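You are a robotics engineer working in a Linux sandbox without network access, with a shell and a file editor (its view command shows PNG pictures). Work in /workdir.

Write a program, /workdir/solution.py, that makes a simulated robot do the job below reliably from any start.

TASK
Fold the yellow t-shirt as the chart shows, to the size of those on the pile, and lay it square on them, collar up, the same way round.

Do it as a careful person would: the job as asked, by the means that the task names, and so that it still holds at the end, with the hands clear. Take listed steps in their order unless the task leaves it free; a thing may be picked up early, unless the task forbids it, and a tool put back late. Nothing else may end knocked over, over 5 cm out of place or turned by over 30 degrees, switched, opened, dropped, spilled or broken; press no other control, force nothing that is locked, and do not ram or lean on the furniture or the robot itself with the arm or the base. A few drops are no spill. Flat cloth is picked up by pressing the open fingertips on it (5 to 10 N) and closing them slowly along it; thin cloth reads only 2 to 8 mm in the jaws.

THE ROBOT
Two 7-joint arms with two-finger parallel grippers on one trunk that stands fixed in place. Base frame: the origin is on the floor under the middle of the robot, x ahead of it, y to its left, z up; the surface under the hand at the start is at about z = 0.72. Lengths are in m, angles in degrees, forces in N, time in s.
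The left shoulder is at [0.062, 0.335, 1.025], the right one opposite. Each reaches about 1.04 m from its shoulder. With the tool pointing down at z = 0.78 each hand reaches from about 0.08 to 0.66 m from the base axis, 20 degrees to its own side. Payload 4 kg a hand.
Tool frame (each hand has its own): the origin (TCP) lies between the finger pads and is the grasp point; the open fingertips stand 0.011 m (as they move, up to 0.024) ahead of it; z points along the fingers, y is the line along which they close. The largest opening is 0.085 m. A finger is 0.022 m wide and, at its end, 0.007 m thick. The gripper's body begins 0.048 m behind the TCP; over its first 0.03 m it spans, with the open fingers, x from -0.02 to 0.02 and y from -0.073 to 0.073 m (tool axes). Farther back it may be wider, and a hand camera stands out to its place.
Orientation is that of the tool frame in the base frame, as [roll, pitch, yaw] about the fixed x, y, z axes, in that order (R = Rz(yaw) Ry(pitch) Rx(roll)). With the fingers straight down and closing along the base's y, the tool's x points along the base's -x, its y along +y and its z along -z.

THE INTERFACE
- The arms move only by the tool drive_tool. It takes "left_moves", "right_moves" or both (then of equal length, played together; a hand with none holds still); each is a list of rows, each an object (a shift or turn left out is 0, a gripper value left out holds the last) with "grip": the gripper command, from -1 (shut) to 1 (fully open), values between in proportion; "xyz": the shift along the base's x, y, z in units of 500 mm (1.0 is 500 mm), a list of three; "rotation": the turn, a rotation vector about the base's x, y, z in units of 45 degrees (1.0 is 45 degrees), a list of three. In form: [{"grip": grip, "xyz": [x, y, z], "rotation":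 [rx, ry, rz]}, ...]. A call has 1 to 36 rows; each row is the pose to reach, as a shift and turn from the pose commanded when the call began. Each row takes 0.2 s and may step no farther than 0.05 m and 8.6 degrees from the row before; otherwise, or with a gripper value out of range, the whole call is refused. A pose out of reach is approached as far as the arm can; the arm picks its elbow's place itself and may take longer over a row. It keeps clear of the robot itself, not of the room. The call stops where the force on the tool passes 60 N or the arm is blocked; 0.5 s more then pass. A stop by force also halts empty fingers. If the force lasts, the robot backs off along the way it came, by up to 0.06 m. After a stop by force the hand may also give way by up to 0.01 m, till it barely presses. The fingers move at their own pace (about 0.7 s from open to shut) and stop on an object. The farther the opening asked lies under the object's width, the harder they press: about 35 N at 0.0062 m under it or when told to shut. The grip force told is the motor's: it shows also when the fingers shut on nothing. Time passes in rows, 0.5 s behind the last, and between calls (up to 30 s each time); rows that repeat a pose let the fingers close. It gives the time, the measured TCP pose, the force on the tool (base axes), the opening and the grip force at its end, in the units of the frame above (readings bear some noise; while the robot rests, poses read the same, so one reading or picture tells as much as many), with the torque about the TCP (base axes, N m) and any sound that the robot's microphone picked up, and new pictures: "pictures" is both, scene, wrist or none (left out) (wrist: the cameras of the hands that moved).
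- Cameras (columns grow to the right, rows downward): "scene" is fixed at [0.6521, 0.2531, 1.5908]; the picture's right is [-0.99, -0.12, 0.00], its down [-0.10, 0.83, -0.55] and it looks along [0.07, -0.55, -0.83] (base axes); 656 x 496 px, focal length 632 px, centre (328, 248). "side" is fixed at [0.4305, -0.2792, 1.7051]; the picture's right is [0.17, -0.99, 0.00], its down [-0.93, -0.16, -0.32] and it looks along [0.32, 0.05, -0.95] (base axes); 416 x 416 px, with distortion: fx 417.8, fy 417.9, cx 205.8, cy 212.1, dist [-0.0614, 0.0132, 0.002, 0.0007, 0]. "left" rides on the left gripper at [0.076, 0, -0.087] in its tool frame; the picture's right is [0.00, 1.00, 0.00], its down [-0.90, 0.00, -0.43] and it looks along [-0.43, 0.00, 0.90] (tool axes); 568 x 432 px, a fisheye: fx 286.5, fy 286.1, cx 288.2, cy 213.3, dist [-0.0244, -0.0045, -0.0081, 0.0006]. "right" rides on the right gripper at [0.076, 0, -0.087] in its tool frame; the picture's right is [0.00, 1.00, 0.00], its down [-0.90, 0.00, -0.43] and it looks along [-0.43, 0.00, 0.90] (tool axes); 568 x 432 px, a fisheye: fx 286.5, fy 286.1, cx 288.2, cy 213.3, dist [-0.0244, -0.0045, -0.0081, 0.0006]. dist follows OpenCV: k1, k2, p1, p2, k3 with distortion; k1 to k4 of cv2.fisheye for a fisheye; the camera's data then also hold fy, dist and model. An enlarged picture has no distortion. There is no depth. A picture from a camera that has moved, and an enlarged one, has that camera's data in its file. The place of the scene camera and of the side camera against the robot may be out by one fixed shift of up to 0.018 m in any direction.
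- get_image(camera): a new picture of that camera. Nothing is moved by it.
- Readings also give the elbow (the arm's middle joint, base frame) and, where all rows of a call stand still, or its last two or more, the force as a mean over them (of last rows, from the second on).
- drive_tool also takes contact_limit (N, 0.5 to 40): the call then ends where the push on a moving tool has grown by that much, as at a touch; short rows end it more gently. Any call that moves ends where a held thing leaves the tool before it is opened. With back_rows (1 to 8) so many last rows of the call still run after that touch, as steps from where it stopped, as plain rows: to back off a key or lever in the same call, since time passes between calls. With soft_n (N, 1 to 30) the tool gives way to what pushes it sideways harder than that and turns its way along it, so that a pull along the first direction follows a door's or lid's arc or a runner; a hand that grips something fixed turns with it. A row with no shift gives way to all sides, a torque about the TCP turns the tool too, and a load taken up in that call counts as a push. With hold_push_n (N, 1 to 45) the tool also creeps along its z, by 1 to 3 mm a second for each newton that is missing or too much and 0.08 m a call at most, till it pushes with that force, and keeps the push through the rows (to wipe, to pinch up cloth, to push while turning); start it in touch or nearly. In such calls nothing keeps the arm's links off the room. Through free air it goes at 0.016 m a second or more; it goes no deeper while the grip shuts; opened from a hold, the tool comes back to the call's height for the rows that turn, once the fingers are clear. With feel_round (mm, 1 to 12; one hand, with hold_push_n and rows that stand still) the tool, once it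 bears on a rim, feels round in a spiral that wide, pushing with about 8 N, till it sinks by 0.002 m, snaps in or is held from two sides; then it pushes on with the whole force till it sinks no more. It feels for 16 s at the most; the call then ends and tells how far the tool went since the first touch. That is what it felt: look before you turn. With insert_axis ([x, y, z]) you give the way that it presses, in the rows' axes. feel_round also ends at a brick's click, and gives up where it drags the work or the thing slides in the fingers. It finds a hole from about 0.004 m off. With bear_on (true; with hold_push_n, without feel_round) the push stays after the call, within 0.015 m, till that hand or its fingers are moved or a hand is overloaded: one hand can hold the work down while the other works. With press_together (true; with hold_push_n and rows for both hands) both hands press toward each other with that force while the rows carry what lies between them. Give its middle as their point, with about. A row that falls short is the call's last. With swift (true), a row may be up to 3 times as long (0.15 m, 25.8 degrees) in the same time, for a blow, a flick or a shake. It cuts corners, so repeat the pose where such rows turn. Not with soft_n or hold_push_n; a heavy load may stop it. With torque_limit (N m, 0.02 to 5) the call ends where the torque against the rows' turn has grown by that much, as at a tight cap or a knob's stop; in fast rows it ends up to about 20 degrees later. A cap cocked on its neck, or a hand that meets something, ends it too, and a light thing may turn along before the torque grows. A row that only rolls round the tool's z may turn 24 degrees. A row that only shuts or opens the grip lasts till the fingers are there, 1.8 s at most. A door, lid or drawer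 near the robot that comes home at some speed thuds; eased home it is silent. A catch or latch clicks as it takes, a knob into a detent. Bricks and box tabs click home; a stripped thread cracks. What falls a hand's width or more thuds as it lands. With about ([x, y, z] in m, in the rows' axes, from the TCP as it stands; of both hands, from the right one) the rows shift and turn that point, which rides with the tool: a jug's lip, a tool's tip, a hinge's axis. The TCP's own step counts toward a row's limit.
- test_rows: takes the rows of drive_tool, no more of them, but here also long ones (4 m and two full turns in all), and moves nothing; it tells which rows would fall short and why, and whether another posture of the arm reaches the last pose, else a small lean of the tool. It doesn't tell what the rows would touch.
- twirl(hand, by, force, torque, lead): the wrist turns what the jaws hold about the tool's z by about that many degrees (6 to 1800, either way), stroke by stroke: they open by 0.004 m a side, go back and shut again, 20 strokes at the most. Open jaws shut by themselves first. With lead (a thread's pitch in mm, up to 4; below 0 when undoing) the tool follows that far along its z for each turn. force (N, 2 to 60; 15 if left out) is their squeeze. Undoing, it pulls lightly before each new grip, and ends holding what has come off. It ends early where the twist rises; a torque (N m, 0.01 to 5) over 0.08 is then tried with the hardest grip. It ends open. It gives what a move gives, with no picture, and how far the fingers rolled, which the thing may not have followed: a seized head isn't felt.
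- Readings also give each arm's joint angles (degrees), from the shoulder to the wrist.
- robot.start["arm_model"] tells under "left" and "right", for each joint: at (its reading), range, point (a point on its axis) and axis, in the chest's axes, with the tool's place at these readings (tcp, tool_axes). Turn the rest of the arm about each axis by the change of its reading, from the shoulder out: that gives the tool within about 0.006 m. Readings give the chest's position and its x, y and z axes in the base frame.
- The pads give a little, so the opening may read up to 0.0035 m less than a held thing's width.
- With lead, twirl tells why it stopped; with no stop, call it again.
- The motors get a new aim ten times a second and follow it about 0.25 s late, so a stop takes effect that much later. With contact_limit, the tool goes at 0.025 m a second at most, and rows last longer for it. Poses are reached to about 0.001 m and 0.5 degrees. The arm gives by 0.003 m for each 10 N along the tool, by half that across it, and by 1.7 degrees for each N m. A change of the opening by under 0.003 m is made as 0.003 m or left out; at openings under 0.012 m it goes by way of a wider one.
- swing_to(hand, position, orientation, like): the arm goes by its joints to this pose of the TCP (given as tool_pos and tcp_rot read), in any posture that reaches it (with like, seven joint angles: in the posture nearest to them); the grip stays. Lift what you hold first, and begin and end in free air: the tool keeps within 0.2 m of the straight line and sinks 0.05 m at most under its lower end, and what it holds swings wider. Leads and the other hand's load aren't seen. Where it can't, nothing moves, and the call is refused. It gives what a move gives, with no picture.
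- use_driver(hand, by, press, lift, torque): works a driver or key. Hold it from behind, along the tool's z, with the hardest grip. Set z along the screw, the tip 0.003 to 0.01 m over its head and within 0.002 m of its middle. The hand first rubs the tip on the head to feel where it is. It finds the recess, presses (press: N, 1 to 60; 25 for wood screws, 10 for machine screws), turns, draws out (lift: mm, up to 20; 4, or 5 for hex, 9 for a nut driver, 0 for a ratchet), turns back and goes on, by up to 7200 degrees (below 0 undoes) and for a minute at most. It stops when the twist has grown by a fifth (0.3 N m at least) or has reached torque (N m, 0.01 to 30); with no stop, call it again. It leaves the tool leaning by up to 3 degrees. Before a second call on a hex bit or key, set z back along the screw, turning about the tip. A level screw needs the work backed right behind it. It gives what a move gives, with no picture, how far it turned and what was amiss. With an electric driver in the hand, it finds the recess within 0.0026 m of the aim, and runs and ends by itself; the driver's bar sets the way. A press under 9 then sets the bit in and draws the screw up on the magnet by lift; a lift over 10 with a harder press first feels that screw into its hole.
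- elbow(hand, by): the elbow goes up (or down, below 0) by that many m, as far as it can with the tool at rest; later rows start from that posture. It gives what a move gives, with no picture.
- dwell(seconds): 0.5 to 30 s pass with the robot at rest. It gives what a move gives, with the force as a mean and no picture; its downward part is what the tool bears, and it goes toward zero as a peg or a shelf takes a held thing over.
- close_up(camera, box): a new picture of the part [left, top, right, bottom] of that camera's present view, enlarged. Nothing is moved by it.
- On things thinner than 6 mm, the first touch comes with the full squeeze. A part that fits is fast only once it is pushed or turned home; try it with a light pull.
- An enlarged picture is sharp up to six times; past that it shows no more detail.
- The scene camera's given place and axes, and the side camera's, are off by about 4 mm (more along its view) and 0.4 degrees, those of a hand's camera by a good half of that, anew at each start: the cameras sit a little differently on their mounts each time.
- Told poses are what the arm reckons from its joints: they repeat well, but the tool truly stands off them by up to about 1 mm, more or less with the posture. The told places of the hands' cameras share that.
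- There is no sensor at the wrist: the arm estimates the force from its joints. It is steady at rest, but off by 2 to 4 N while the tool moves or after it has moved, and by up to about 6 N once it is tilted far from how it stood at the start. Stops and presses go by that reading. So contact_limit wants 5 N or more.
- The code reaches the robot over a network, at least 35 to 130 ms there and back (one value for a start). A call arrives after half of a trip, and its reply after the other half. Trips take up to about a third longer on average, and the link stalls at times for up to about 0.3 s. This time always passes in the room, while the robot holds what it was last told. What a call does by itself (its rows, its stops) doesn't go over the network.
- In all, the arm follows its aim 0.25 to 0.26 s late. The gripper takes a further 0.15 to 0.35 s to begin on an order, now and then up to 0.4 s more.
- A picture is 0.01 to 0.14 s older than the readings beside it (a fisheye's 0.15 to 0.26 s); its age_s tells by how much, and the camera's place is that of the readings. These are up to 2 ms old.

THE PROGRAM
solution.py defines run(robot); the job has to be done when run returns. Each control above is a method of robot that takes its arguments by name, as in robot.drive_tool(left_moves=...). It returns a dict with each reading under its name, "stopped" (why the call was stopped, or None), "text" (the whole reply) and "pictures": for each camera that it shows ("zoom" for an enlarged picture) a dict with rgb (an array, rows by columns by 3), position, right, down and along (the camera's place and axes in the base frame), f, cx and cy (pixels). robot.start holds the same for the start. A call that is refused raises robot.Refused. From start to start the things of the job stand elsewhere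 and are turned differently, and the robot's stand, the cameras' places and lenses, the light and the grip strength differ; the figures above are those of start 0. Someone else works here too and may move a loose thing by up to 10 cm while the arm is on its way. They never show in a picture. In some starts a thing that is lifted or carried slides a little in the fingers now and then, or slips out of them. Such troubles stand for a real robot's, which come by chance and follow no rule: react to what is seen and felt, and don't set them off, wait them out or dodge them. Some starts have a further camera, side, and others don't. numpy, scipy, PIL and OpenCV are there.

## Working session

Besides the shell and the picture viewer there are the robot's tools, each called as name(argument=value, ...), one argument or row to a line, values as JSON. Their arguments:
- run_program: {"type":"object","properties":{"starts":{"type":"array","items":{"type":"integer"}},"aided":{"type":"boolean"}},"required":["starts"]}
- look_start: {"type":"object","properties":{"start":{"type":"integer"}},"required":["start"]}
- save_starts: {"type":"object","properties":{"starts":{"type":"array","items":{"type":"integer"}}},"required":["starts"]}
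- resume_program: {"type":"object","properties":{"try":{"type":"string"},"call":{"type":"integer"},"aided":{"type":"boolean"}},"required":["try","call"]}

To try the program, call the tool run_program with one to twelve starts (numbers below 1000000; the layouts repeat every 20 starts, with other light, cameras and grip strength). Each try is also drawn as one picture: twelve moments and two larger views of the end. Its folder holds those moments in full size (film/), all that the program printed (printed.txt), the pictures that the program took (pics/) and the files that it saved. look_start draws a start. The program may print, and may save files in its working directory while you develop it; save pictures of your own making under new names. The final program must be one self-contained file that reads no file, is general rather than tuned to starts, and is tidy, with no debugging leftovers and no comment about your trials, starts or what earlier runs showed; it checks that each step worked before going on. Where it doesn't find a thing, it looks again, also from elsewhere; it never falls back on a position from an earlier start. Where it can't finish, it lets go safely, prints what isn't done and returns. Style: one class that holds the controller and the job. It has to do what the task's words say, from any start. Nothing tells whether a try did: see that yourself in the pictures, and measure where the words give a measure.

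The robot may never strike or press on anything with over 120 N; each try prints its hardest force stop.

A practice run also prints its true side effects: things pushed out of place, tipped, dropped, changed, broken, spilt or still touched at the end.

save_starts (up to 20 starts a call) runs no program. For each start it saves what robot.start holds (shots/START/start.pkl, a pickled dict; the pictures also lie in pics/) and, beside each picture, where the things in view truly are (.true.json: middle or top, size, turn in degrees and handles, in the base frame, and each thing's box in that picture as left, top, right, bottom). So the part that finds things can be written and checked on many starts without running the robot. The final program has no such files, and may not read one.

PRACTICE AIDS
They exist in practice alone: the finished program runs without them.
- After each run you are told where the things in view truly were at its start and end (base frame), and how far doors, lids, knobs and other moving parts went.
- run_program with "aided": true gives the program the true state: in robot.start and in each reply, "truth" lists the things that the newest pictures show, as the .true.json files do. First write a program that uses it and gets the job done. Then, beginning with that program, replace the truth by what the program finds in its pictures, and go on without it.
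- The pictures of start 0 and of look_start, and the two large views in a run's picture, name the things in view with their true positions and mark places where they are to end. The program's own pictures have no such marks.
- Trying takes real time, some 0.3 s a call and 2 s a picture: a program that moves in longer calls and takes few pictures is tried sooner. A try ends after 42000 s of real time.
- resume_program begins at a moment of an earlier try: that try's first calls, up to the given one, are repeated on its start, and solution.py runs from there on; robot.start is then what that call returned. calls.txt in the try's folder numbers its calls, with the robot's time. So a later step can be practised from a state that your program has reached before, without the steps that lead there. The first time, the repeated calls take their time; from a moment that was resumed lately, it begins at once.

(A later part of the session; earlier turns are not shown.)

View /tmp/a.png

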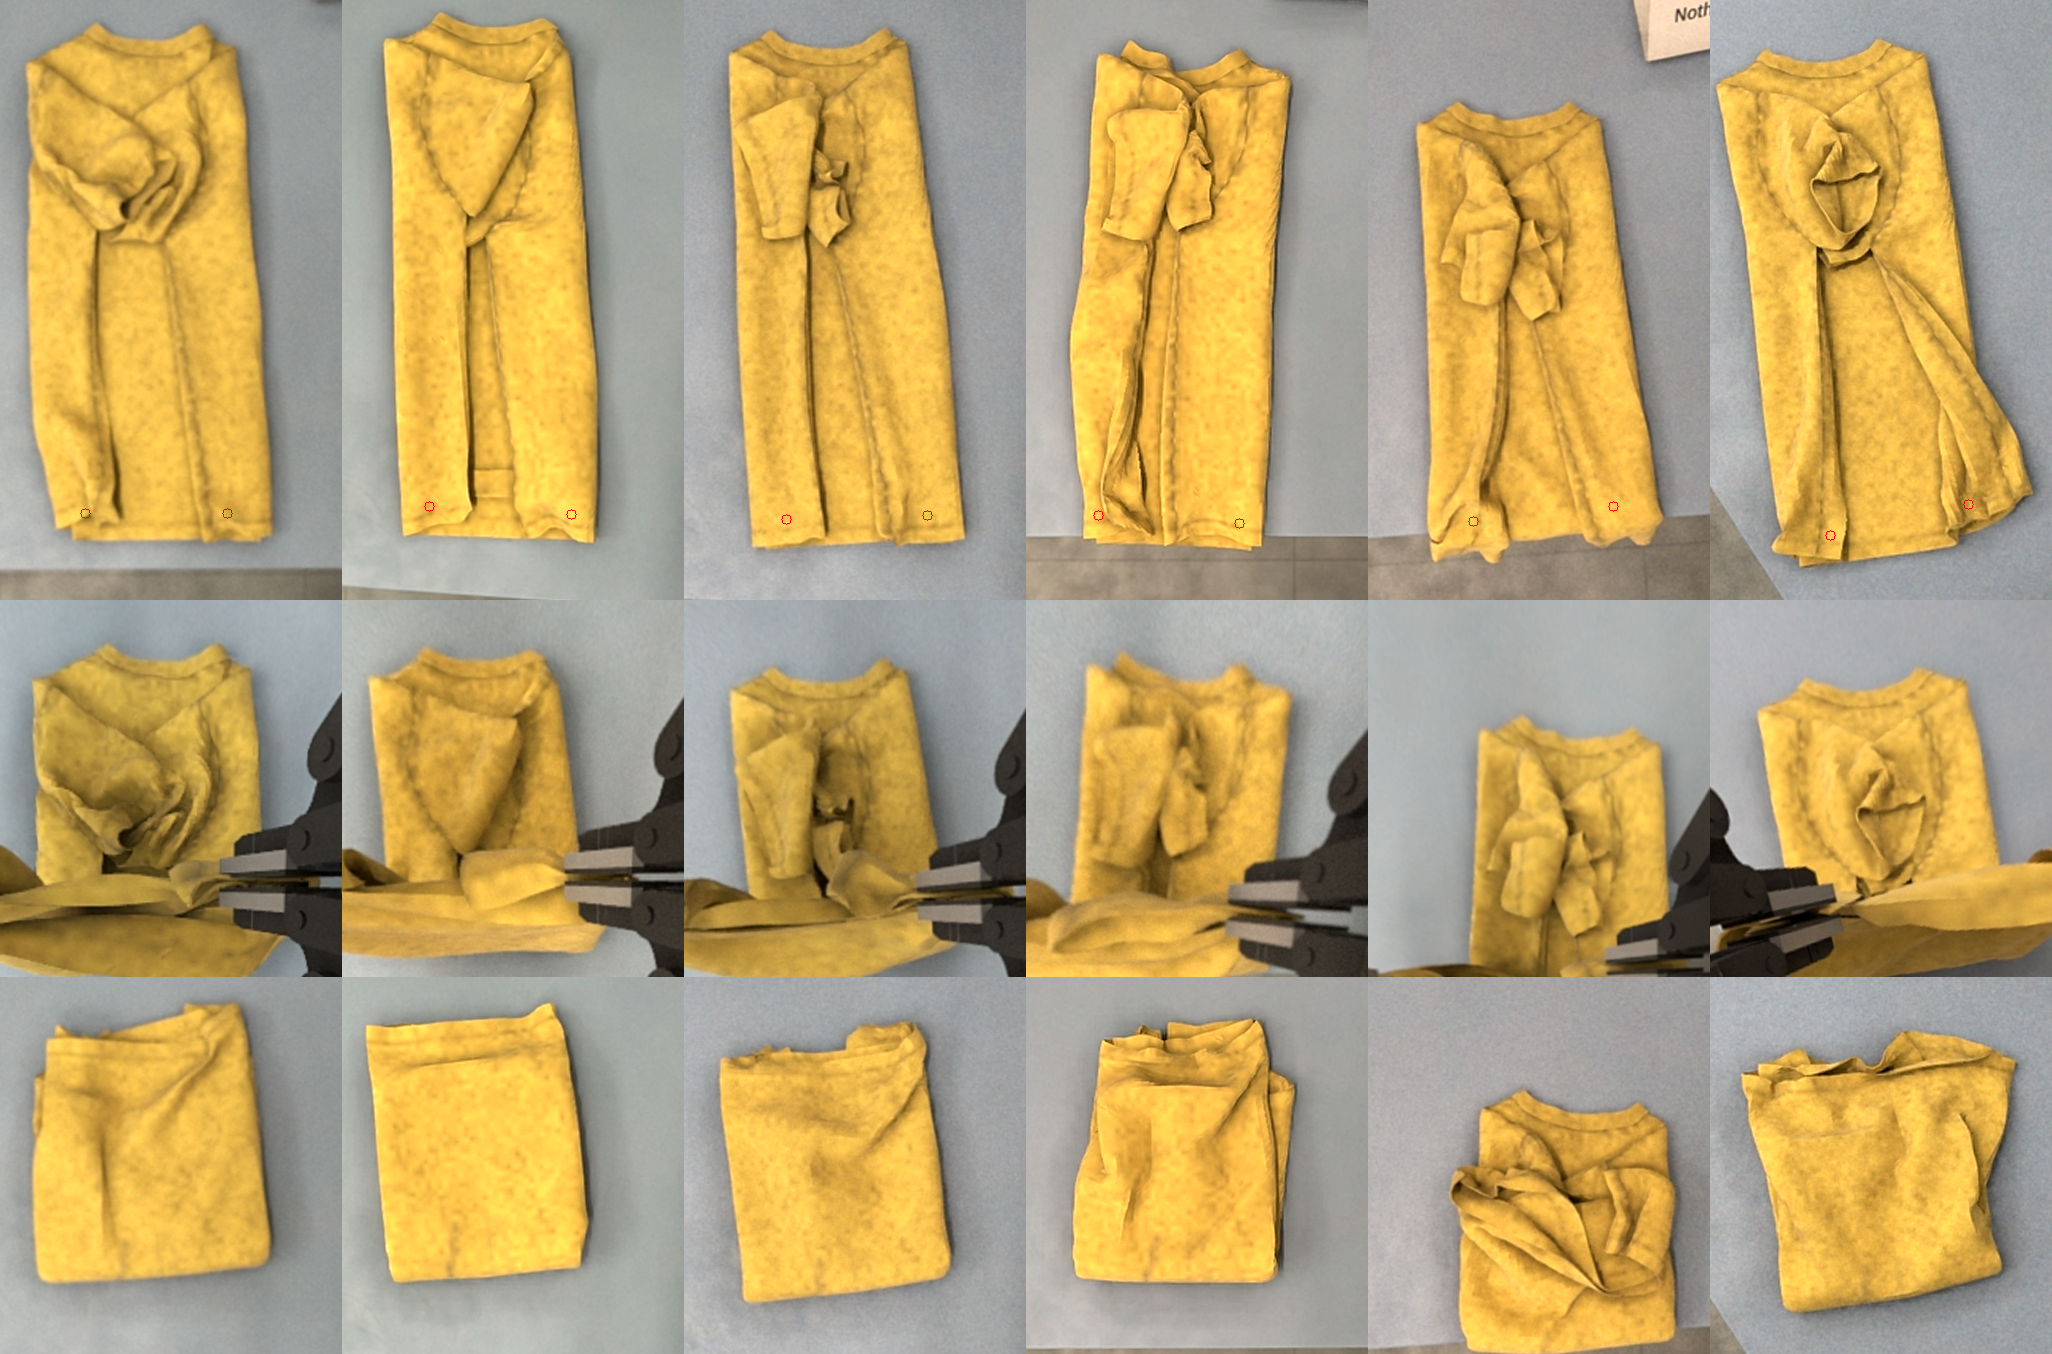

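```bash
cd /workdir; ls; wc -l src/*.py dev/*.py; cat src/00_head.py
```

```text
dev
old
pics
runs
shots
solution.py
src
start0
   220 src/00_head.py
   273 src/10_vision.py
   115 src/20_motion.py
    77 src/30_survey.py
   255 src/40_spread.py
   226 src/50_fold.py
    20 src/60_job.py
   104 dev/base.py
    18 dev/cam.py
    22 dev/dataset.py
   100 dev/devlog.py
    44 dev/dry.py
    20 dev/e1.py
    40 dev/e2.py
   133 dev/e3.py
    23 dev/e4.py
    43 dev/e5.py
    85 dev/e6.py
    86 dev/e7.py
    19 dev/e8.py
     8 dev/e9.py
    26 dev/kin.py
    19 dev/lib.py
    17 dev/maps.py
    13 dev/mont.py
     8 dev/multi.py
    26 dev/policy.py
    22 dev/seq.py
    19 dev/seq2.py
     9 dev/short.py
    48 dev/stub.py
    11 dev/t_survey.py
  2149 total
"""Spread a crumpled t-shirt, fold it as the chart shows and lay it on the pile."""
import math
from collections import namedtuple

import cv2
import numpy as np
from scipy import ndimage, optimize
from scipy.spatial.transform import Rotation

TABLE_Z = 0.72
HANDS = ("left", "right")
SIDE = {"left": 1, "right": -1}
OTHER = {"left": "right", "right": "left"}
SHOULDER = {"left": np.array([0.06, 0.33, 1.025]), "right": np.array([0.06, -0.33, 1.025])}
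UPPER_ARM, FOREARM, WRIST_TO_TIP = 0.4208, 0.3143, 0.3333
CAMERA_ON_TOOL = np.array([0.076, 0.0, -0.087])
CAMERA_TILT = 25.4
WIDE = 0.085
PRESS = 0.0007
UP = np.array([0.0, 0.0, 1.0])

PILE_SIZE = (0.229, 0.189)
PILE_HEIGHT = 0.041
# The left half of a folded shirt's outline, as (toward the collar, to the left) from its middle.
FOLDED = np.array([(-0.112, 0), (-0.108, 0.083), (0.092, 0.093), (0.101, 0.065), (0.114, 0.048), (0.102, 0)])
SHIRT_LENGTH = 0.447
SHIRT_HALF = 0.155
SLEEVE_TIP = (0.338, 0.26)
HANG_HEIGHT = 0.48
CREASE = 0.092
MOST_LAYS = 14
MOST_FOLDINGS = 4
# The left half of the flat shirt's body, as (from the hem, from the middle): hem, armpit, shoulder, collar.
BODY = np.array([(0, 0), (0, SHIRT_HALF), (0.262, SHIRT_HALF), (0.398, 0.13), (0.432, 0.055), (SHIRT_LENGTH, 0.045), (0.436, 0)])
SHIRT = np.vstack([BODY[:3], [(0.25, 0.22), SLEEVE_TIP], BODY[3:]])
PRINT_AT = (0.305, 0.02)

# A hand's pose: the point between its fingertips; the heading of its camera when it stands upright; its slant
# (where the fingers point, as a level vector in degrees); its opening; the longest step of a row on the way there.
Pose = namedtuple("Pose", "tip facing slant width step", defaults=(0.045,))
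SLANTS = np.array([(x, y) for x in range(-99, 100, 3) for y in range(-99, 100, 3) if x * x + y * y <= 100 ** 2], float)

# The table seen from straight above, as masks on a grid whose cell [i, j] lies at origin + res * (i, j).
View = namedtuple("View", "origin res seen table cloth ink")
# The shirt in such a view: its mask, the places of the mask's cells, its area and the place of its print, if that shows.
Sight = namedtuple("Sight", "view mask points area ink")
Box = namedtuple("Box", "frame length width")

# A way of spreading the shirt by two corners: how far in from their tips they are pinched and how far the inner finger
# draws; how far the hands turn toward each other at the pinch, in the air and at the end; how far they then lean apart,
# and part as they let go; half their greatest distance; and where in the lane the held end comes to lie.
Style = namedtuple("Style", "inset draw toe_in hang_toe_in last_toe_in lean splay widest near away")
BY_HEAP = Style(0.018, 0.020, 20, 20, 20, 0, 0, 0.20, 0.05, False)
BY_CORNERS = Style(0.013, 0.016, 20, 20, 20, 0, 0, 0.21, 0.02, False)
BY_TOP = Style(0.013, 0.016, 20, 20, 20, 0, 0, 0.21, -0.10, True)
BY_HEM = Style(0.022, 0.004, 0, 0, 0, 0, 40, 0.17, 0.025, False)
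BY_FAR_HEM = Style(0.022, 0.004, 45, 90, 130, 0, 40, 0.17, 0.025, False)


class Setback(Exception):
    """A step did not work; the shirt has to be looked at afresh."""


class Miss(Setback):
    """The fingers closed without the cloth, which still lies much as it did."""


class OutOfReach(Setback):
    """No pose was found for a step, so nothing has moved."""


def first_possible(plan, choices):
    """The plan for the first of these choices that is within reach."""
    for choice in choices[:-1]:
        try:
            return plan(choice)
        except OutOfReach:
            continue
    return plan(choices[-1])


def unit(v):
    v = np.asarray(v, float)
    return v / np.linalg.norm(v)


def along(angle):
    return np.array([math.cos(math.radians(angle)), math.sin(math.radians(angle))])


def angle_of(v):
    return math.degrees(math.atan2(v[1], v[0]))


def wrap(angle):
    return (angle + 180) % 360 - 180


def left_of(v):
    return np.array([-v[1], v[0]])


def place(frame, s, t=0.0):
    """The point s ahead and t to the left in a frame (x, y, heading)."""
    ahead = along(frame[2])
    return np.asarray(frame[:2]) + np.multiply.outer(s, ahead) + np.multiply.outer(t, left_of(ahead))


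def local(frame, points):
    """Points as (ahead, left) in a frame."""
    ahead = along(frame[2])
    return (np.asarray(points) - frame[:2]) @ np.column_stack([ahead, left_of(ahead)])


def mirrored(frame, point):
    """A point's mirror image across the line that runs ahead in a frame."""
    return place(frame, *local(frame, point) * (1, -1))


def above(xy, height):
    return np.array([xy[0], xy[1], TABLE_Z + height])


def rotation_of(pose):
    slant = Rotation.from_rotvec([pose.slant[1], -pose.slant[0], 0], degrees=True)
    return slant * Rotation.from_euler("ZX", [pose.facing, 180], degrees=True)


def finger_lead(width):
    """How far the fingertips stand ahead of the TCP at this opening."""
    return float(np.interp(width, [0, 0.02, 0.04, 0.06, WIDE], [0.0239, 0.0237, 0.0225, 0.0188, 0.011]))


def tcp_of(pose):
    return pose.tip - rotation_of(pose).apply(UP) * finger_lead(pose.width)


def shifted(pose, by, **changes):
    return pose._replace(tip=pose.tip + by, **changes)


def blend(a, b, f):
    return Pose(*(start + (end - start) * f for start, end in zip(a, b)))


def height_of(pose):
    """How high the fingers' lowest corner is."""
    return pose.tip[2] - TABLE_Z - np.abs(rotation_of(pose).as_matrix()[2, :2]) @ [0.011, pose.width / 2 + 0.007]


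def resting(pose, xy, height, **changes):
    """The pose with the middle of the fingers over xy and their lowest corner this high."""
    pose = pose._replace(tip=above(xy, 0), **changes)
    return shifted(pose, UP * (height - height_of(pose)))


def bearing(hand, point):
    return angle_of(np.asarray(point)[:2] - SHOULDER[hand][:2])


def distance(hand, points):
    return np.linalg.norm(np.asarray(points)[..., :2] - SHOULDER[hand][:2], axis=-1)


def arm_axis(hand, tip, slants):
    """For each slant, points along the arm with its elbow up, the wrist's distance from the shoulder, and the points' radii."""
    tilt = np.radians(np.linalg.norm(slants, axis=-1, keepdims=True))
    fingers = np.hstack([np.radians(slants) * np.sinc(tilt / math.pi), -np.cos(tilt)])
    wrist = tip - fingers * WRIST_TO_TIP
    span = np.linalg.norm(wrist - SHOULDER[hand], axis=1, keepdims=True)
    ahead = (wrist - SHOULDER[hand]) / span
    upward = UP - ahead * ahead[:, 2:]
    cosine = np.clip((UPPER_ARM ** 2 + span ** 2 - FOREARM ** 2) / (2 * UPPER_ARM * span), -1, 1)
    elbow = SHOULDER[hand] + UPPER_ARM * (cosine * ahead + np.sqrt(1 - cosine ** 2) * upward / np.linalg.norm(upward, axis=1, keepdims=True))
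    points = [SHOULDER[hand] + (elbow - SHOULDER[hand]) * f for f in (0, 0.6, 0.8)]
    points += [elbow + (wrist - elbow) * f for f in (0, 0.25, 0.5, 0.75)]
    points += [tip - fingers * back for back in (WRIST_TO_TIP, 0.26, 0.19, 0.12, 0.06)]
    return np.stack(points, 1), span[:, 0], np.array([0.06] * 10 + [0.072, 0.04])


def strain(hand, tip, slants, other=None):
    """For each slant, how much the arm minds it at this point, beside the other hand's pose; infinite where it can't."""
    points, span, radii = arm_axis(hand, tip, slants)
    cost = np.where((span > 0.3) & (span < 0.726), 600 * np.maximum(span - 0.69, 0) + 300 * np.maximum(0.38 - span, 0), np.inf)
    if other:
        apart = np.linalg.norm(points[:, :, None] - arm_axis(OTHER[hand], other.tip, other.slant[None])[0][0], axis=-1)
        gap = (apart - radii - radii[:, None]).min((1, 2))
        cost += np.where(gap > 0, 800 * np.maximum(0.035 - gap, 0), np.inf)
    return cost


def reach(hand, xy, height, facing, slant, most=66, step=0.045, other=None):
    """A shut hand's pose over xy within the arm's reach, with a slant as near to this one as can be."""
    slants = SLANTS[np.linalg.norm(SLANTS, axis=1) <= most]
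    cost = strain(hand, above(xy, height + 0.008), slants, other) + np.linalg.norm(slants - slant, axis=1)
    if np.isinf(cost.min()):
        raise OutOfReach(f"the {hand} hand does not reach {np.round(xy, 2)}")
    return resting(Pose(None, facing, slants[np.argmin(cost)], 0.0, step), xy, height)


def far_first(spots):
    """The hands, beginning with the one that has to stretch more."""
    return sorted(spots, key=lambda hand: -distance(hand, spots[hand]))


def reach_together(wishes, most=66, step=0.045):
    """Poses for the hands' wishes (xy, height, facing, slant); the nearer hand makes way for the farther one."""
    poses = {}
    for hand in far_first({hand: wish[0] for hand, wish in wishes.items()}):
        poses[hand] = reach(hand, *wishes[hand], most, step, poses.get(OTHER[hand]))
    return poses


def gripper_points(pose):
    """Points on the outside of a gripper with its camera."""
    back = np.arange(0, 0.15, 0.012)
    half = np.interp(back, [0, 0.04, 0.065, 0.10, 0.15], [pose.width / 2 + 0.007, pose.width / 2 + 0.025, 0.072, 0.072, 0.045])
    thick = np.interp(back, [0.05, 0.07, 0.10, 0.12], [0.012, 0.022, 0.022, 0.045])
    points = [np.column_stack([x * thick, y * half, -back]) for x in (-1, 1) for y in (-1, -0.5, 0, 0.5, 1)]
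    return pose.tip + rotation_of(pose).apply(np.vstack([*points, [(0.10, y, -0.10) for y in (-0.03, 0, 0.03)]]))
```

```bash
cd /workdir; cat src/10_vision.py
```

```text
# ---- pictures ----

def project(picture, points):
    """Where points fall in a hand's picture (column, row), and whether they show there clear of the fingers."""
    offset = points - picture["position"]
    x, y, z = (offset @ picture[axis] for axis in ("right", "down", "along"))
    if picture.get("model") == "fisheye":
        radius = np.hypot(x, y) + 1e-9
        theta = np.arctan2(radius, z)
        scale = theta * np.polyval([*picture["dist"][::-1], 1], theta ** 2) / radius
        shown = theta < 0.95
    else:
        scale = 1 / np.maximum(z, 0.01)
        shown = z > 0.01
    column = picture["f"] * x * scale + picture["cx"]
    row = picture.get("fy", picture["f"]) * y * scale + picture["cy"]
    rows, columns = picture["rgb"].shape[:2]
    shown &= (column > 1) & (column < columns - 2) & (row > 1) & (row < rows - 2)
    if picture.get("fingers_shut"):
        shown &= y < 0.125 * z + 0.7 * np.maximum(np.abs(x) - 0.2 * z, 0)
    else:
        shown &= (y < 0.125 * z) | ((np.abs(x) < 0.30 * z) & (y < 0.38 * z))
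    return column, row, shown


def top_view(picture, centre, half, res, height=0.002):
    """Sort what a picture shows on the plane at this height into table, yellow cloth and the blue of a print."""
    origin = np.asarray(centre, float) - half
    steps = np.arange(round(2 * half / res) + 1) * res
    x, y = np.meshgrid(origin[0] + steps, origin[1] + steps, indexing="ij")
    column, row, seen = project(picture, np.dstack([x, y, np.full_like(x, TABLE_Z + height)]))
    rgb = cv2.GaussianBlur(picture["rgb"].astype(np.float32), (0, 0), 0.9)
    rgb = cv2.remap(rgb, column.astype(np.float32), row.astype(np.float32), cv2.INTER_LINEAR)
    if not seen.any():
        return View(origin, res, seen, seen, seen, seen)
    blueness = np.log((rgb[..., 2] + 4) / (rgb[..., 0] + 4))
    light = rgb[..., 0] / np.percentile(rgb[..., 0][seen], 70)
    bluest = np.sort(blueness[seen & (light > 0.45)])
    level = bluest[max(len(bluest) // 2, len(bluest) - round(0.08 / res ** 2))]
    return View(origin, res, seen, seen & (np.abs(blueness - level) < 0.10) & (light > 0.3),
                seen & (blueness < level - 0.58), seen & (blueness > level + 0.22))


def disc(radius):
    size = 2 * max(1, round(radius)) + 1
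    return cv2.getStructuringElement(cv2.MORPH_ELLIPSE, (size, size))


def morph(mask, operation, radius):
    return cv2.morphologyEx(mask.astype(np.uint8), operation, disc(radius)) > 0


def cells_of(view, mask):
    return view.origin + view.res * np.argwhere(mask)


def sample(view, image, points):
    index = np.moveaxis((np.asarray(points) - view.origin) / view.res, -1, 0)
    return ndimage.map_coordinates(image.astype(np.float32), index.reshape(2, -1), order=1).reshape(index.shape[1:])


def hull_mask(view, points):
    corners = cv2.convexHull(np.round(16 * (points - view.origin) / view.res).astype(np.int32)[:, ::-1].copy())
    return cv2.fillConvexPoly(np.zeros(view.seen.shape, np.uint8), corners, 1, shift=4) > 0


def largest(mask):
    labels, count = ndimage.label(mask)
    return labels == 1 + np.argmax(np.bincount(labels.ravel())[1:]) if count else mask


def rectangle(frame, length, width):
    return place(frame, np.array([1, 1, -1, -1]) * length / 2, np.array([1, -1, -1, 1]) * width / 2)


def best_frame(cost, guess):
    simplex = guess + np.vstack([np.zeros(3), np.diag([0.01, 0.01, 5])])
    return optimize.minimize(cost, guess, method="Nelder-Mead", options={"initial_simplex": simplex, "xatol": 1e-3, "fatol": 1e-4}).x


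def outline(half, spacing=0.008):
    """Points along the outline that has this left half, and the outward direction at each."""
    corners = np.vstack([half, half[-2::-1] * (1, -1)])
    points, normals = [], []
    for a, b in zip(corners, corners[1:]):
        count = math.ceil(np.linalg.norm(b - a) / spacing)
        points += [a + (b - a) * (k + 0.5) / count for k in range(count)]
        normals += [left_of(unit(b - a))] * count
    return np.array(points), np.array(normals)


def find_pile(picture, centre, half, res):
    """The frame (middle, heading of the collar) of the printed thing that has a folded shirt's outline, and its fit."""
    view = top_view(picture, centre, half, res, PILE_HEIGHT - 0.011)
    solid = ndimage.binary_fill_holes(view.cloth | view.ink)
    blurred = cv2.GaussianBlur(solid.astype(np.float32), (0, 0), 0.005 / res)
    points, normals = outline(FOLDED)
    camera = picture["position"]

    def fit(frame):
        edge, outward = place(frame, *points.T), place((0, 0, frame[2]), *normals.T)
        foot = (camera[:2] - edge) * 0.02 / (camera[2] - TABLE_Z)
        edge += foot * ((foot * outward).sum(1) > 0)[:, None]
        return np.mean(sample(view, blurred, edge - 0.007 * outward) - sample(view, blurred, edge + 0.007 * outward))

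    best = (None, 0.0)
    prints, count = ndimage.label(morph(view.ink & morph(solid, cv2.MORPH_ERODE, 0.02 / res), cv2.MORPH_DILATE, 0.012 / res))
    for label in range(1, count + 1):
        spot = cells_of(view, prints == label).mean(0)
        guess = max((np.append(place((*spot, heading), s, t), heading) for heading in range(-180, 180, 10)
                     for s in (0.045, 0.06) for t in (-0.02, -0.005)), key=fit)
        frame = best_frame(lambda frame: -fit(frame), guess)
        if fit(frame) > best[1]:
            best = (frame, fit(frame))
    return best


def pile_mask(view, picture, pile):
    """The cells of a view of the table that the pile covers or hides."""
    corners = rectangle(pile, PILE_SIZE[0] + 0.02, PILE_SIZE[1] + 0.02)
    camera = picture["position"]
    spread = (camera[2] - TABLE_Z) / (camera[2] - TABLE_Z - PILE_HEIGHT)
    return hull_mask(view, np.vstack([corners, camera[:2] + (corners - camera[:2]) * spread]))


def front_edge(view, top, beside):
    """The table's edge toward the robot, as a frame on it that heads into the table."""
    points = cells_of(view, top & morph(beside, cv2.MORPH_DILATE, 1.5))
    points = points[np.linalg.norm(points, axis=1) < 0.9]
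    best = np.zeros(len(points), bool)
    for heading in np.arange(-80, 80, 0.5):
        depth = points @ along(heading)
        counts, bins = np.histogram(depth, np.arange(0.0, 0.8, 0.008))
        near = np.abs(depth - bins[np.argmax(counts)] - 0.004) < 0.008
        if near.sum() > best.sum():
            best = near
    if best.sum() * view.res < 0.3:
        return None
    middle = points[best].mean(0)
    normal = np.linalg.svd(points[best] - middle, full_matrices=False)[2][1]
    return np.append(middle, angle_of(normal * np.sign(normal @ middle)))


def plan_lane(view, blocked, edge, pile, shirt):
    """Where to spread the shirt: the frame of its hem at which both hands have the most reach and room to spare."""
    room = (ndimage.distance_transform_edt(~blocked) - ndimage.distance_transform_edt(blocked)) * view.res
    hems = np.stack(np.meshgrid(np.arange(0.3, 0.8, 0.005), np.arange(-0.7, 0.7, 0.005)), -1).reshape(-1, 2)
    hems = hems[np.abs(local(edge, hems)[:, 0] - 0.07) < 0.12]
    beside = (*pile[:2], edge[2])
    hems = hems[local(beside, hems)[:, 1] * np.sign(local(beside, shirt)[1]) > 0.2]
    s, t = (grid.ravel() for grid in np.meshgrid(np.linspace(0, SHIRT_LENGTH, 12), np.linspace(-1, 1, 7)))
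    body, sleeves = (t * np.interp(s, [0.0, 0.18, 0.34, SHIRT_LENGTH], half) for half in ([0.175, 0.175, 0.165, 0.06], [0.175, 0.2, 0.24, 0.1]))
    best = (-np.inf,)
    for heading in range(-44, 41, 4):
        def at(s, t):
            return hems + place((0, 0, heading), s, t)

        def clearance(t):
            return sample(view, room, hems[:, None] + place((0, 0, heading), s, t)).min(1)

        lay = [1.045 - distance(hand, at(SHIRT_LENGTH, SIDE[hand] * 0.135)) for hand in HANDS]
        pick = [0.98 - distance(hand, at(0.34, SIDE[hand] * 0.135)) for hand in HANDS]
        fold = [0.98 - np.min([np.maximum(distance(hand, at(0.02, side * 0.14)), distance(OTHER[hand], at(0.335, side * 0.215)))
                               for hand in HANDS], 0) for side in (1, -1)]
        inside = [local(edge, at(0, side * SHIRT_HALF))[:, 0] + 0.005 for side in (1, -1)]
        spare = clearance(sleeves) + 0.01
        clear = [2 * clearance(body), np.maximum(spare, 0.5 * spare)]
        margins = np.array([np.min(margin, 0) for margin in (lay, pick, fold, inside, clear)])
        askew = np.radians(np.abs(np.degrees(np.arctan2(*at(0.2, 0).T[::-1])) - heading))
        score = np.minimum(margins.min(0), 0.025) + 4 * np.minimum(margins.min(0), 0.005) - 0.03 * askew ** 2
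        score += 0.2 * np.minimum(margins, [[0.06], [0.1], [0.1], [0.04], [0.06]]).sum(0)
        i = np.argmax(score)
        if score[i] > best[0]:
            best = (score[i], np.append(hems[i], heading), margins[:, i])
    return best[1:]


def sight_of(view, cloth):
    """The largest piece of this cloth."""
    mask = ndimage.binary_fill_holes(largest(morph(cloth, cv2.MORPH_OPEN, 2)))
    ink = cells_of(view, largest(view.ink & morph(mask, cv2.MORPH_ERODE, 2)))
    return Sight(view, mask, cells_of(view, mask), mask.sum() * view.res ** 2, ink.mean(0) if len(ink) * view.res ** 2 > 2e-4 else None)


def widest_pair(points):
    """The two points of an outline that lie farthest apart."""
    hull = cv2.convexHull(points.astype(np.float32))[:, 0].astype(float)
    i, j = np.unravel_index(np.argmax(np.linalg.norm(hull[:, None] - hull, axis=2)), (len(hull),) * 2)
    return hull[i], hull[j]


def corner_at(points, tip):
    """A corner of the cloth: its tip, and the heading in which it sticks out."""
    return tip, angle_of(tip - points[np.linalg.norm(points - tip, axis=1) < 0.04].mean(0))


def corner_toward(points, heading):
    return corner_at(points, points[np.argmax(points @ along(heading))])


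def outermost(points, s, side):
    """How far to this side points (s, t) reach at this station."""
    near = np.abs(points[:, 0] - s) < 0.006
    return (side * points[near, 1]).max() if near.any() else 0.0


def end_of(points, t, end):
    """How far ahead (end 1) or back (end -1) points (s, t) reach on this line."""
    return end * outermost(points[:, ::-1], t, end)


def match_shirt(sight):
    """The frame of the flat shirt whose outline best follows the cloth's, if only in part, and the length over which it does."""
    res, half, middle = 0.005, 66, 0.22
    shrink = sight.view.res / res
    small = cv2.GaussianBlur(cv2.resize(sight.mask.astype(np.float32), None, fx=shrink, fy=shrink, interpolation=cv2.INTER_AREA), (0, 0), 0.8)
    places = sight.view.origin + (np.moveaxis(np.indices(small.shape), 0, -1) + 0.5) * res - sight.view.res / 2
    points, normals = outline(SHIRT - (middle, 0), res)
    best = (None, -np.inf)
    for heading in range(-180, 180, 4):
        def cells(points):
            return np.round(place((0, 0, heading), *points.T) / res + half).astype(np.int32)

        kernel = cv2.fillPoly(np.zeros((2 * half + 1,) * 2, np.float32), [cells(points)[:, ::-1].copy()], 5 * res ** 2)
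        for inside in (1, -1):
            np.add.at(kernel, tuple(cells(points - inside * 0.008 * normals).T), inside * res)
        score = cv2.filter2D(small, -1, kernel, borderType=cv2.BORDER_CONSTANT) - 5 * sight.area
        if sight.ink is not None:
            print_at = places + place((0, 0, heading), PRINT_AT[0] - middle, PRINT_AT[1])
            score -= 5 * np.maximum(np.linalg.norm(print_at - sight.ink, axis=2) - 0.03, 0)
        cell = np.unravel_index(score.argmax(), score.shape)
        if score[cell] > best[1]:
            best = (np.append(place((*places[cell], heading), -middle), heading), score[cell])
    return best


def fit_shirt(sight, heading, sides=(1, -1)):
    """The frame (middle of the hem, heading of the collar) of a shirt whose named sides lie spread, and its outline's error."""
    outside = (ndimage.distance_transform_edt(~sight.mask) - ndimage.distance_transform_edt(sight.mask)) * sight.view.res
    across = np.linspace(-0.12 if -1 in sides else -0.06, 0.12 if 1 in sides else 0.06, 17)
    s = np.concatenate([*(np.linspace(0.05, 0.22, 9) for _ in sides), np.interp(np.abs(across), BODY[:2:-1, 1], BODY[:2:-1, 0])])
    t = np.concatenate([*(np.full(9, side * SHIRT_HALF) for side in sides), across])

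    def offsets(frame):
        return sample(sight.view, outside, place(frame, s, t))

    def cost(frame):
        return np.log1p((offsets(frame) / 0.006) ** 2).mean()

    guesses = []
    for turned in heading + np.arange(-40, 41, 5):
        frame = (*sight.points.mean(0), turned)
        guesses.append(np.append(place(frame, local(frame, sight.points)[:, 0].max() - SHIRT_LENGTH, -0.04 * sum(sides)), turned))
    frame = best_frame(cost, min(guesses, key=cost))
    return frame, math.sqrt(np.mean(offsets(frame) ** 2))


def fit_box(points, heading):
    """The rectangle that best fits a folded thing lying about this way."""
    def extent(turned):
        return np.percentile(local((0, 0, turned), points), [2, 98], axis=0)

    heading = min(heading + np.arange(-40, 40.5, 0.5), key=lambda turned: np.prod(np.diff(extent(turned), axis=0)))
    low, high = extent(heading)
    return Box(np.append(place((0, 0, heading), *(low + high) / 2), heading), *(high - low) / 0.96)


def overhang(points, box):
    """How far points stand out over a box: behind it, to its right, ahead of it and to its left."""
    offsets = local(box.frame, points)
    return np.concatenate([-offsets.min(0), offsets.max(0)]) - np.tile([box.length, box.width], 2) / 2
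```

```bash
cd /workdir; cat src/20_motion.py src/30_survey.py
```

```text
class ShirtFolder:
    def __init__(self, robot):
        self.robot = robot
        self.reply = robot.start
        self.aim = {hand: self.measured(hand, WIDE) for hand in HANDS}
        self.ahead = {hand: bearing(hand, self.aim[hand].tip) for hand in HANDS}
        self.edge = self.pile = self.lane = self.shirt_at = None

    # ---- moving the arms ----

    def measured(self, hand, width):
        rot = Rotation.from_euler("xyz", self.reply[hand + "_tcp_rot"], degrees=True)
        fingers = rot.apply(UP)
        slant = along(angle_of(fingers)) * math.degrees(math.acos(np.clip(-fingers[2], -1, 1)))
        pose = Pose(np.array(self.reply[hand + "_tool_pos"]) + fingers * finger_lead(width), 0.0, slant, width)
        facing = -(rotation_of(pose).inv() * rot).as_rotvec(degrees=True)[2]
        return pose._replace(facing=bearing(hand, pose.tip) + wrap(facing - bearing(hand, pose.tip)))

    def drive(self, rows, **options):
        """Send rows of poses; True if they all ran and the hands got to the last."""
        moves = {}
        for hand, poses in rows.items():
            start = self.aim[hand]
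            moves[hand + "_moves"] = [
                {"grip": float(np.clip(2 * pose.width / WIDE - 1, -1, 1)),
                 "xyz": ((tcp_of(pose) - tcp_of(start)) / 0.5).tolist(),
                 "rotation": ((rotation_of(pose) * rotation_of(start).inv()).as_rotvec() / (math.pi / 4)).tolist()}
                for pose in poses]
        self.reply = self.robot.drive_tool(**moves, **options)
        arrived = not self.reply["stopped"]
        for hand, poses in rows.items():
            got = self.measured(hand, poses[-1].width)
            arrived &= np.linalg.norm(got.tip - poses[-1].tip) < 0.025
            arrived &= (rotation_of(got) * rotation_of(poses[-1]).inv()).magnitude() < 0.15
        for hand, poses in rows.items():
            self.aim[hand] = poses[-1] if arrived and not options else self.measured(hand, poses[-1].width)
        return bool(arrived)

    @staticmethod
    def rows_needed(a, b):
        turn = 4 * max((rotation_of(blend(a, b, f + 0.25)) * rotation_of(blend(a, b, f)).inv()).magnitude() for f in (0, 0.375, 0.75))
        sway = 0.024 * turn + 1.6 * abs(finger_lead(b.width) - finger_lead(a.width))
        way = np.linalg.norm(b.tip - a.tip)
        return max(1, math.ceil(max(way / b.step, (way + sway) / 0.049, turn / 0.143) - 1e-6))

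    def move(self, paths, **options):
        """Take the hands through their poses in step with each other."""
        rows = {hand: [] for hand in paths}
        last = {hand: self.aim[hand] for hand in paths}
        for i in range(max(len(path) for path in paths.values())):
            goal = {hand: path[min(i, len(path) - 1)] for hand, path in paths.items()}
            count = max(self.rows_needed(last[hand], goal[hand]) for hand in paths)
            for hand in paths:
                rows[hand] += [blend(last[hand], goal[hand], (k + 1) / count) for k in range(count)]
            last = goal
        total = len(next(iter(rows.values())))
        return all(self.drive({hand: poses[i:i + 36] for hand, poses in rows.items()}, **options)
                   for i in range(0, total, 36))

    def go(self, paths, **options):
        if not self.move(paths, **options):
            raise Setback(self.reply["stopped"] or "an arm fell short")

    def go_pairs(self, *pairs):
        self.go({hand: [pair[hand] for pair in pairs] for hand in HANDS})

    def swing(self, hand, pose):
        """Go to a pose in free air with the elbow up, where it is clear of the walls and of the other arm."""
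        like = [-SIDE[hand] * bearing(hand, pose.tip), 15, 0, 85, 0, 55, 0]
        try:
            self.reply = self.robot.swing_to(hand=hand, position=tcp_of(pose._replace(width=self.aim[hand].width)).tolist(),
                                             orientation=rotation_of(pose).as_euler("xyz", degrees=True).tolist(), like=like)
        except self.robot.Refused:
            return False
        self.aim[hand] = self.measured(hand, self.aim[hand].width)
        return not self.reply["stopped"]

    def straighten(self, hand):
        """Bring the elbow back up where it has wandered to the side."""
        if abs(self.reply[hand + "_joint angles"][2]) > 35:
            self.swing(hand, self.aim[hand])

    @staticmethod
    def camera_pose(position, heading, pitch):
        """The pose that puts a hand's camera here, looking pitch degrees up from straight down."""
        pose = Pose(np.array(position), heading, along(heading) * (pitch + CAMERA_TILT), WIDE)
        return shifted(pose, -rotation_of(pose).apply(CAMERA_ON_TOOL - UP * finger_lead(WIDE)))

    def picture(self, hand):
        return {**self.robot.get_image(camera=hand)["pictures"][hand], "fingers_shut": self.aim[hand].width < 0.01}

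    def parked(self, hand, busy):
        """A pose of waiting, well to its own side of the place where the other hand is busy."""
        aside = max(local(self.edge, busy)[1] + SIDE[hand] * 0.45, local(self.edge, self.pile[:2])[1] - 0.38)
        aside -= local(self.edge, SHOULDER[hand][:2])[1]
        heading = self.edge[2] + math.degrees(math.asin(np.clip(aside / 0.54, -0.95, 0.95)))
        heading = SIDE[hand] * np.clip(SIDE[hand] * heading, -25, 60)
        return Pose(above(SHOULDER[hand][:2] + 0.54 * along(heading), 0.32), heading, 10 * along(heading), WIDE)

    def clear_of_table(self, hand):
        pose = self.aim[hand]
        return pose._replace(tip=above(pose.tip, max(0.10, pose.tip[2] - TABLE_Z)), step=0.045)

    def from_pile(self, points):
        return np.linalg.norm(np.maximum(np.abs(local(self.pile, points)) - np.array(PILE_SIZE) / 2, 0), axis=-1)

    def clear_of_pile(self, pose):
        points = gripper_points(pose)
        return not ((self.from_pile(points[:, :2]) < 0.012) & (points[:, 2] < TABLE_Z + PILE_HEIGHT + 0.006)).any()

    @staticmethod
    def nearest_hand(*spots):
        return min(HANDS, key=lambda hand: max(distance(hand, spot) for spot in spots))

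    # ---- finding the table, the pile and the shirt ----

    def survey(self):
        """Look over the table till its edge, the pile and the shirt are found, and choose the lane for the work."""
        pictures = []
        for turned in (0, 20, -12):
            def lookout(hand, reach, pitch):
                heading = self.ahead[hand] + turned
                return self.camera_pose(above(SHOULDER[hand][:2] + reach * along(heading), 0.50), heading, pitch)

            for hand in HANDS[::-1 if turned < 0 else 1]:
                self.swing(hand, lookout(hand, 0.50, 0))
            pictures += [self.picture(hand) for hand in HANDS]
            self.move({hand: [lookout(hand, 0.58, 20)] for hand in HANDS})
            pictures += [self.picture(hand) for hand in HANDS]
            if self.map_table(pictures):
                return
        raise Setback("the table, the pile and the shirt are not all in sight")

    def map_table(self, pictures):
        centre, half, res = (0.6, 0.0), 0.95, 0.004
        pile, fit = max((find_pile(picture, centre, half, res) for picture in pictures), key=lambda found: found[1])
        views = [top_view(picture, centre, half, res) for picture in pictures]
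        view = views[0]
        table = largest(morph(np.any([v.table for v in views], 0), cv2.MORPH_OPEN, 5))
        cloth = np.any([v.cloth | v.ink for v in views], 0)
        edge = front_edge(view, table, morph(np.any([v.seen & ~v.table for v in views], 0) & ~table & ~cloth, cv2.MORPH_OPEN, 4))
        if fit < 0.5 or edge is None:
            return False
        inward = local(edge, cells_of(view, np.ones_like(table)))[:, 0].reshape(table.shape)
        labels, _ = ndimage.label(cloth & (inward > -0.05))
        on_table = np.isin(labels, labels[morph(table, cv2.MORPH_DILATE, 3) & (labels > 0)])
        shirt = sight_of(view, on_table & ~np.any([pile_mask(view, picture, pile) for picture in pictures], 0))
        if shirt.area < 0.008:
            return False
        blocked = morph((inward > 0.03) & ~table & ~on_table, cv2.MORPH_OPEN, 5)
        blocked |= hull_mask(view, rectangle(pile, PILE_SIZE[0] + 0.01, PILE_SIZE[1] + 0.01))
        self.pile, self.edge, self.shirt_at = pile, edge, shirt.points.mean(0)
        self.lane, self.margins = plan_lane(view, blocked, edge, pile, self.shirt_at)
        return True

    def look_from(self, hand, xy, height, heading, pitch):
        other = OTHER[hand]
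        self.go({hand: [self.clear_of_table(hand), self.camera_pose(above(xy, height), heading, pitch)],
                 other: [self.clear_of_table(other), self.parked(other, xy)]})
        for arm in HANDS:
            self.straighten(arm)
        return self.picture(hand)

    def shirt_in(self, picture, middle, thick):
        view = top_view(picture, middle, 0.45, 0.002, thick)
        return sight_of(view, (view.cloth | view.ink) & ~pile_mask(view, picture, self.pile))

    def see_shirt(self, middle=None, thick=0.004, height=0.54):
        """The shirt from above, looked for round this place, else in the lane, and then all over the table."""
        middle = place(self.lane, 0.21) if middle is None else middle
        for _ in range(2):
            xy = middle - 0.26 * height * along(self.lane[2])
            sight = self.shirt_in(self.look_from(self.nearest_hand(middle), xy, height, self.lane[2], -3), middle, thick)
            if sight.area > 0.012:
                return sight
            self.survey()
            middle = self.shirt_at
        raise Setback("the shirt is not in sight")

    def see_pile(self):
        hand = self.nearest_hand(self.pile)
        heading = bearing(hand, self.pile)
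        return self.look_from(hand, self.pile[:2] - 0.06 * along(heading), 0.46, heading, 0)

    def find_pile_again(self):
        pile, fit = find_pile(self.see_pile(), self.pile[:2], 0.3, 0.002)
        if fit < 0.5:
            self.survey()
        else:
            self.pile = pile
```

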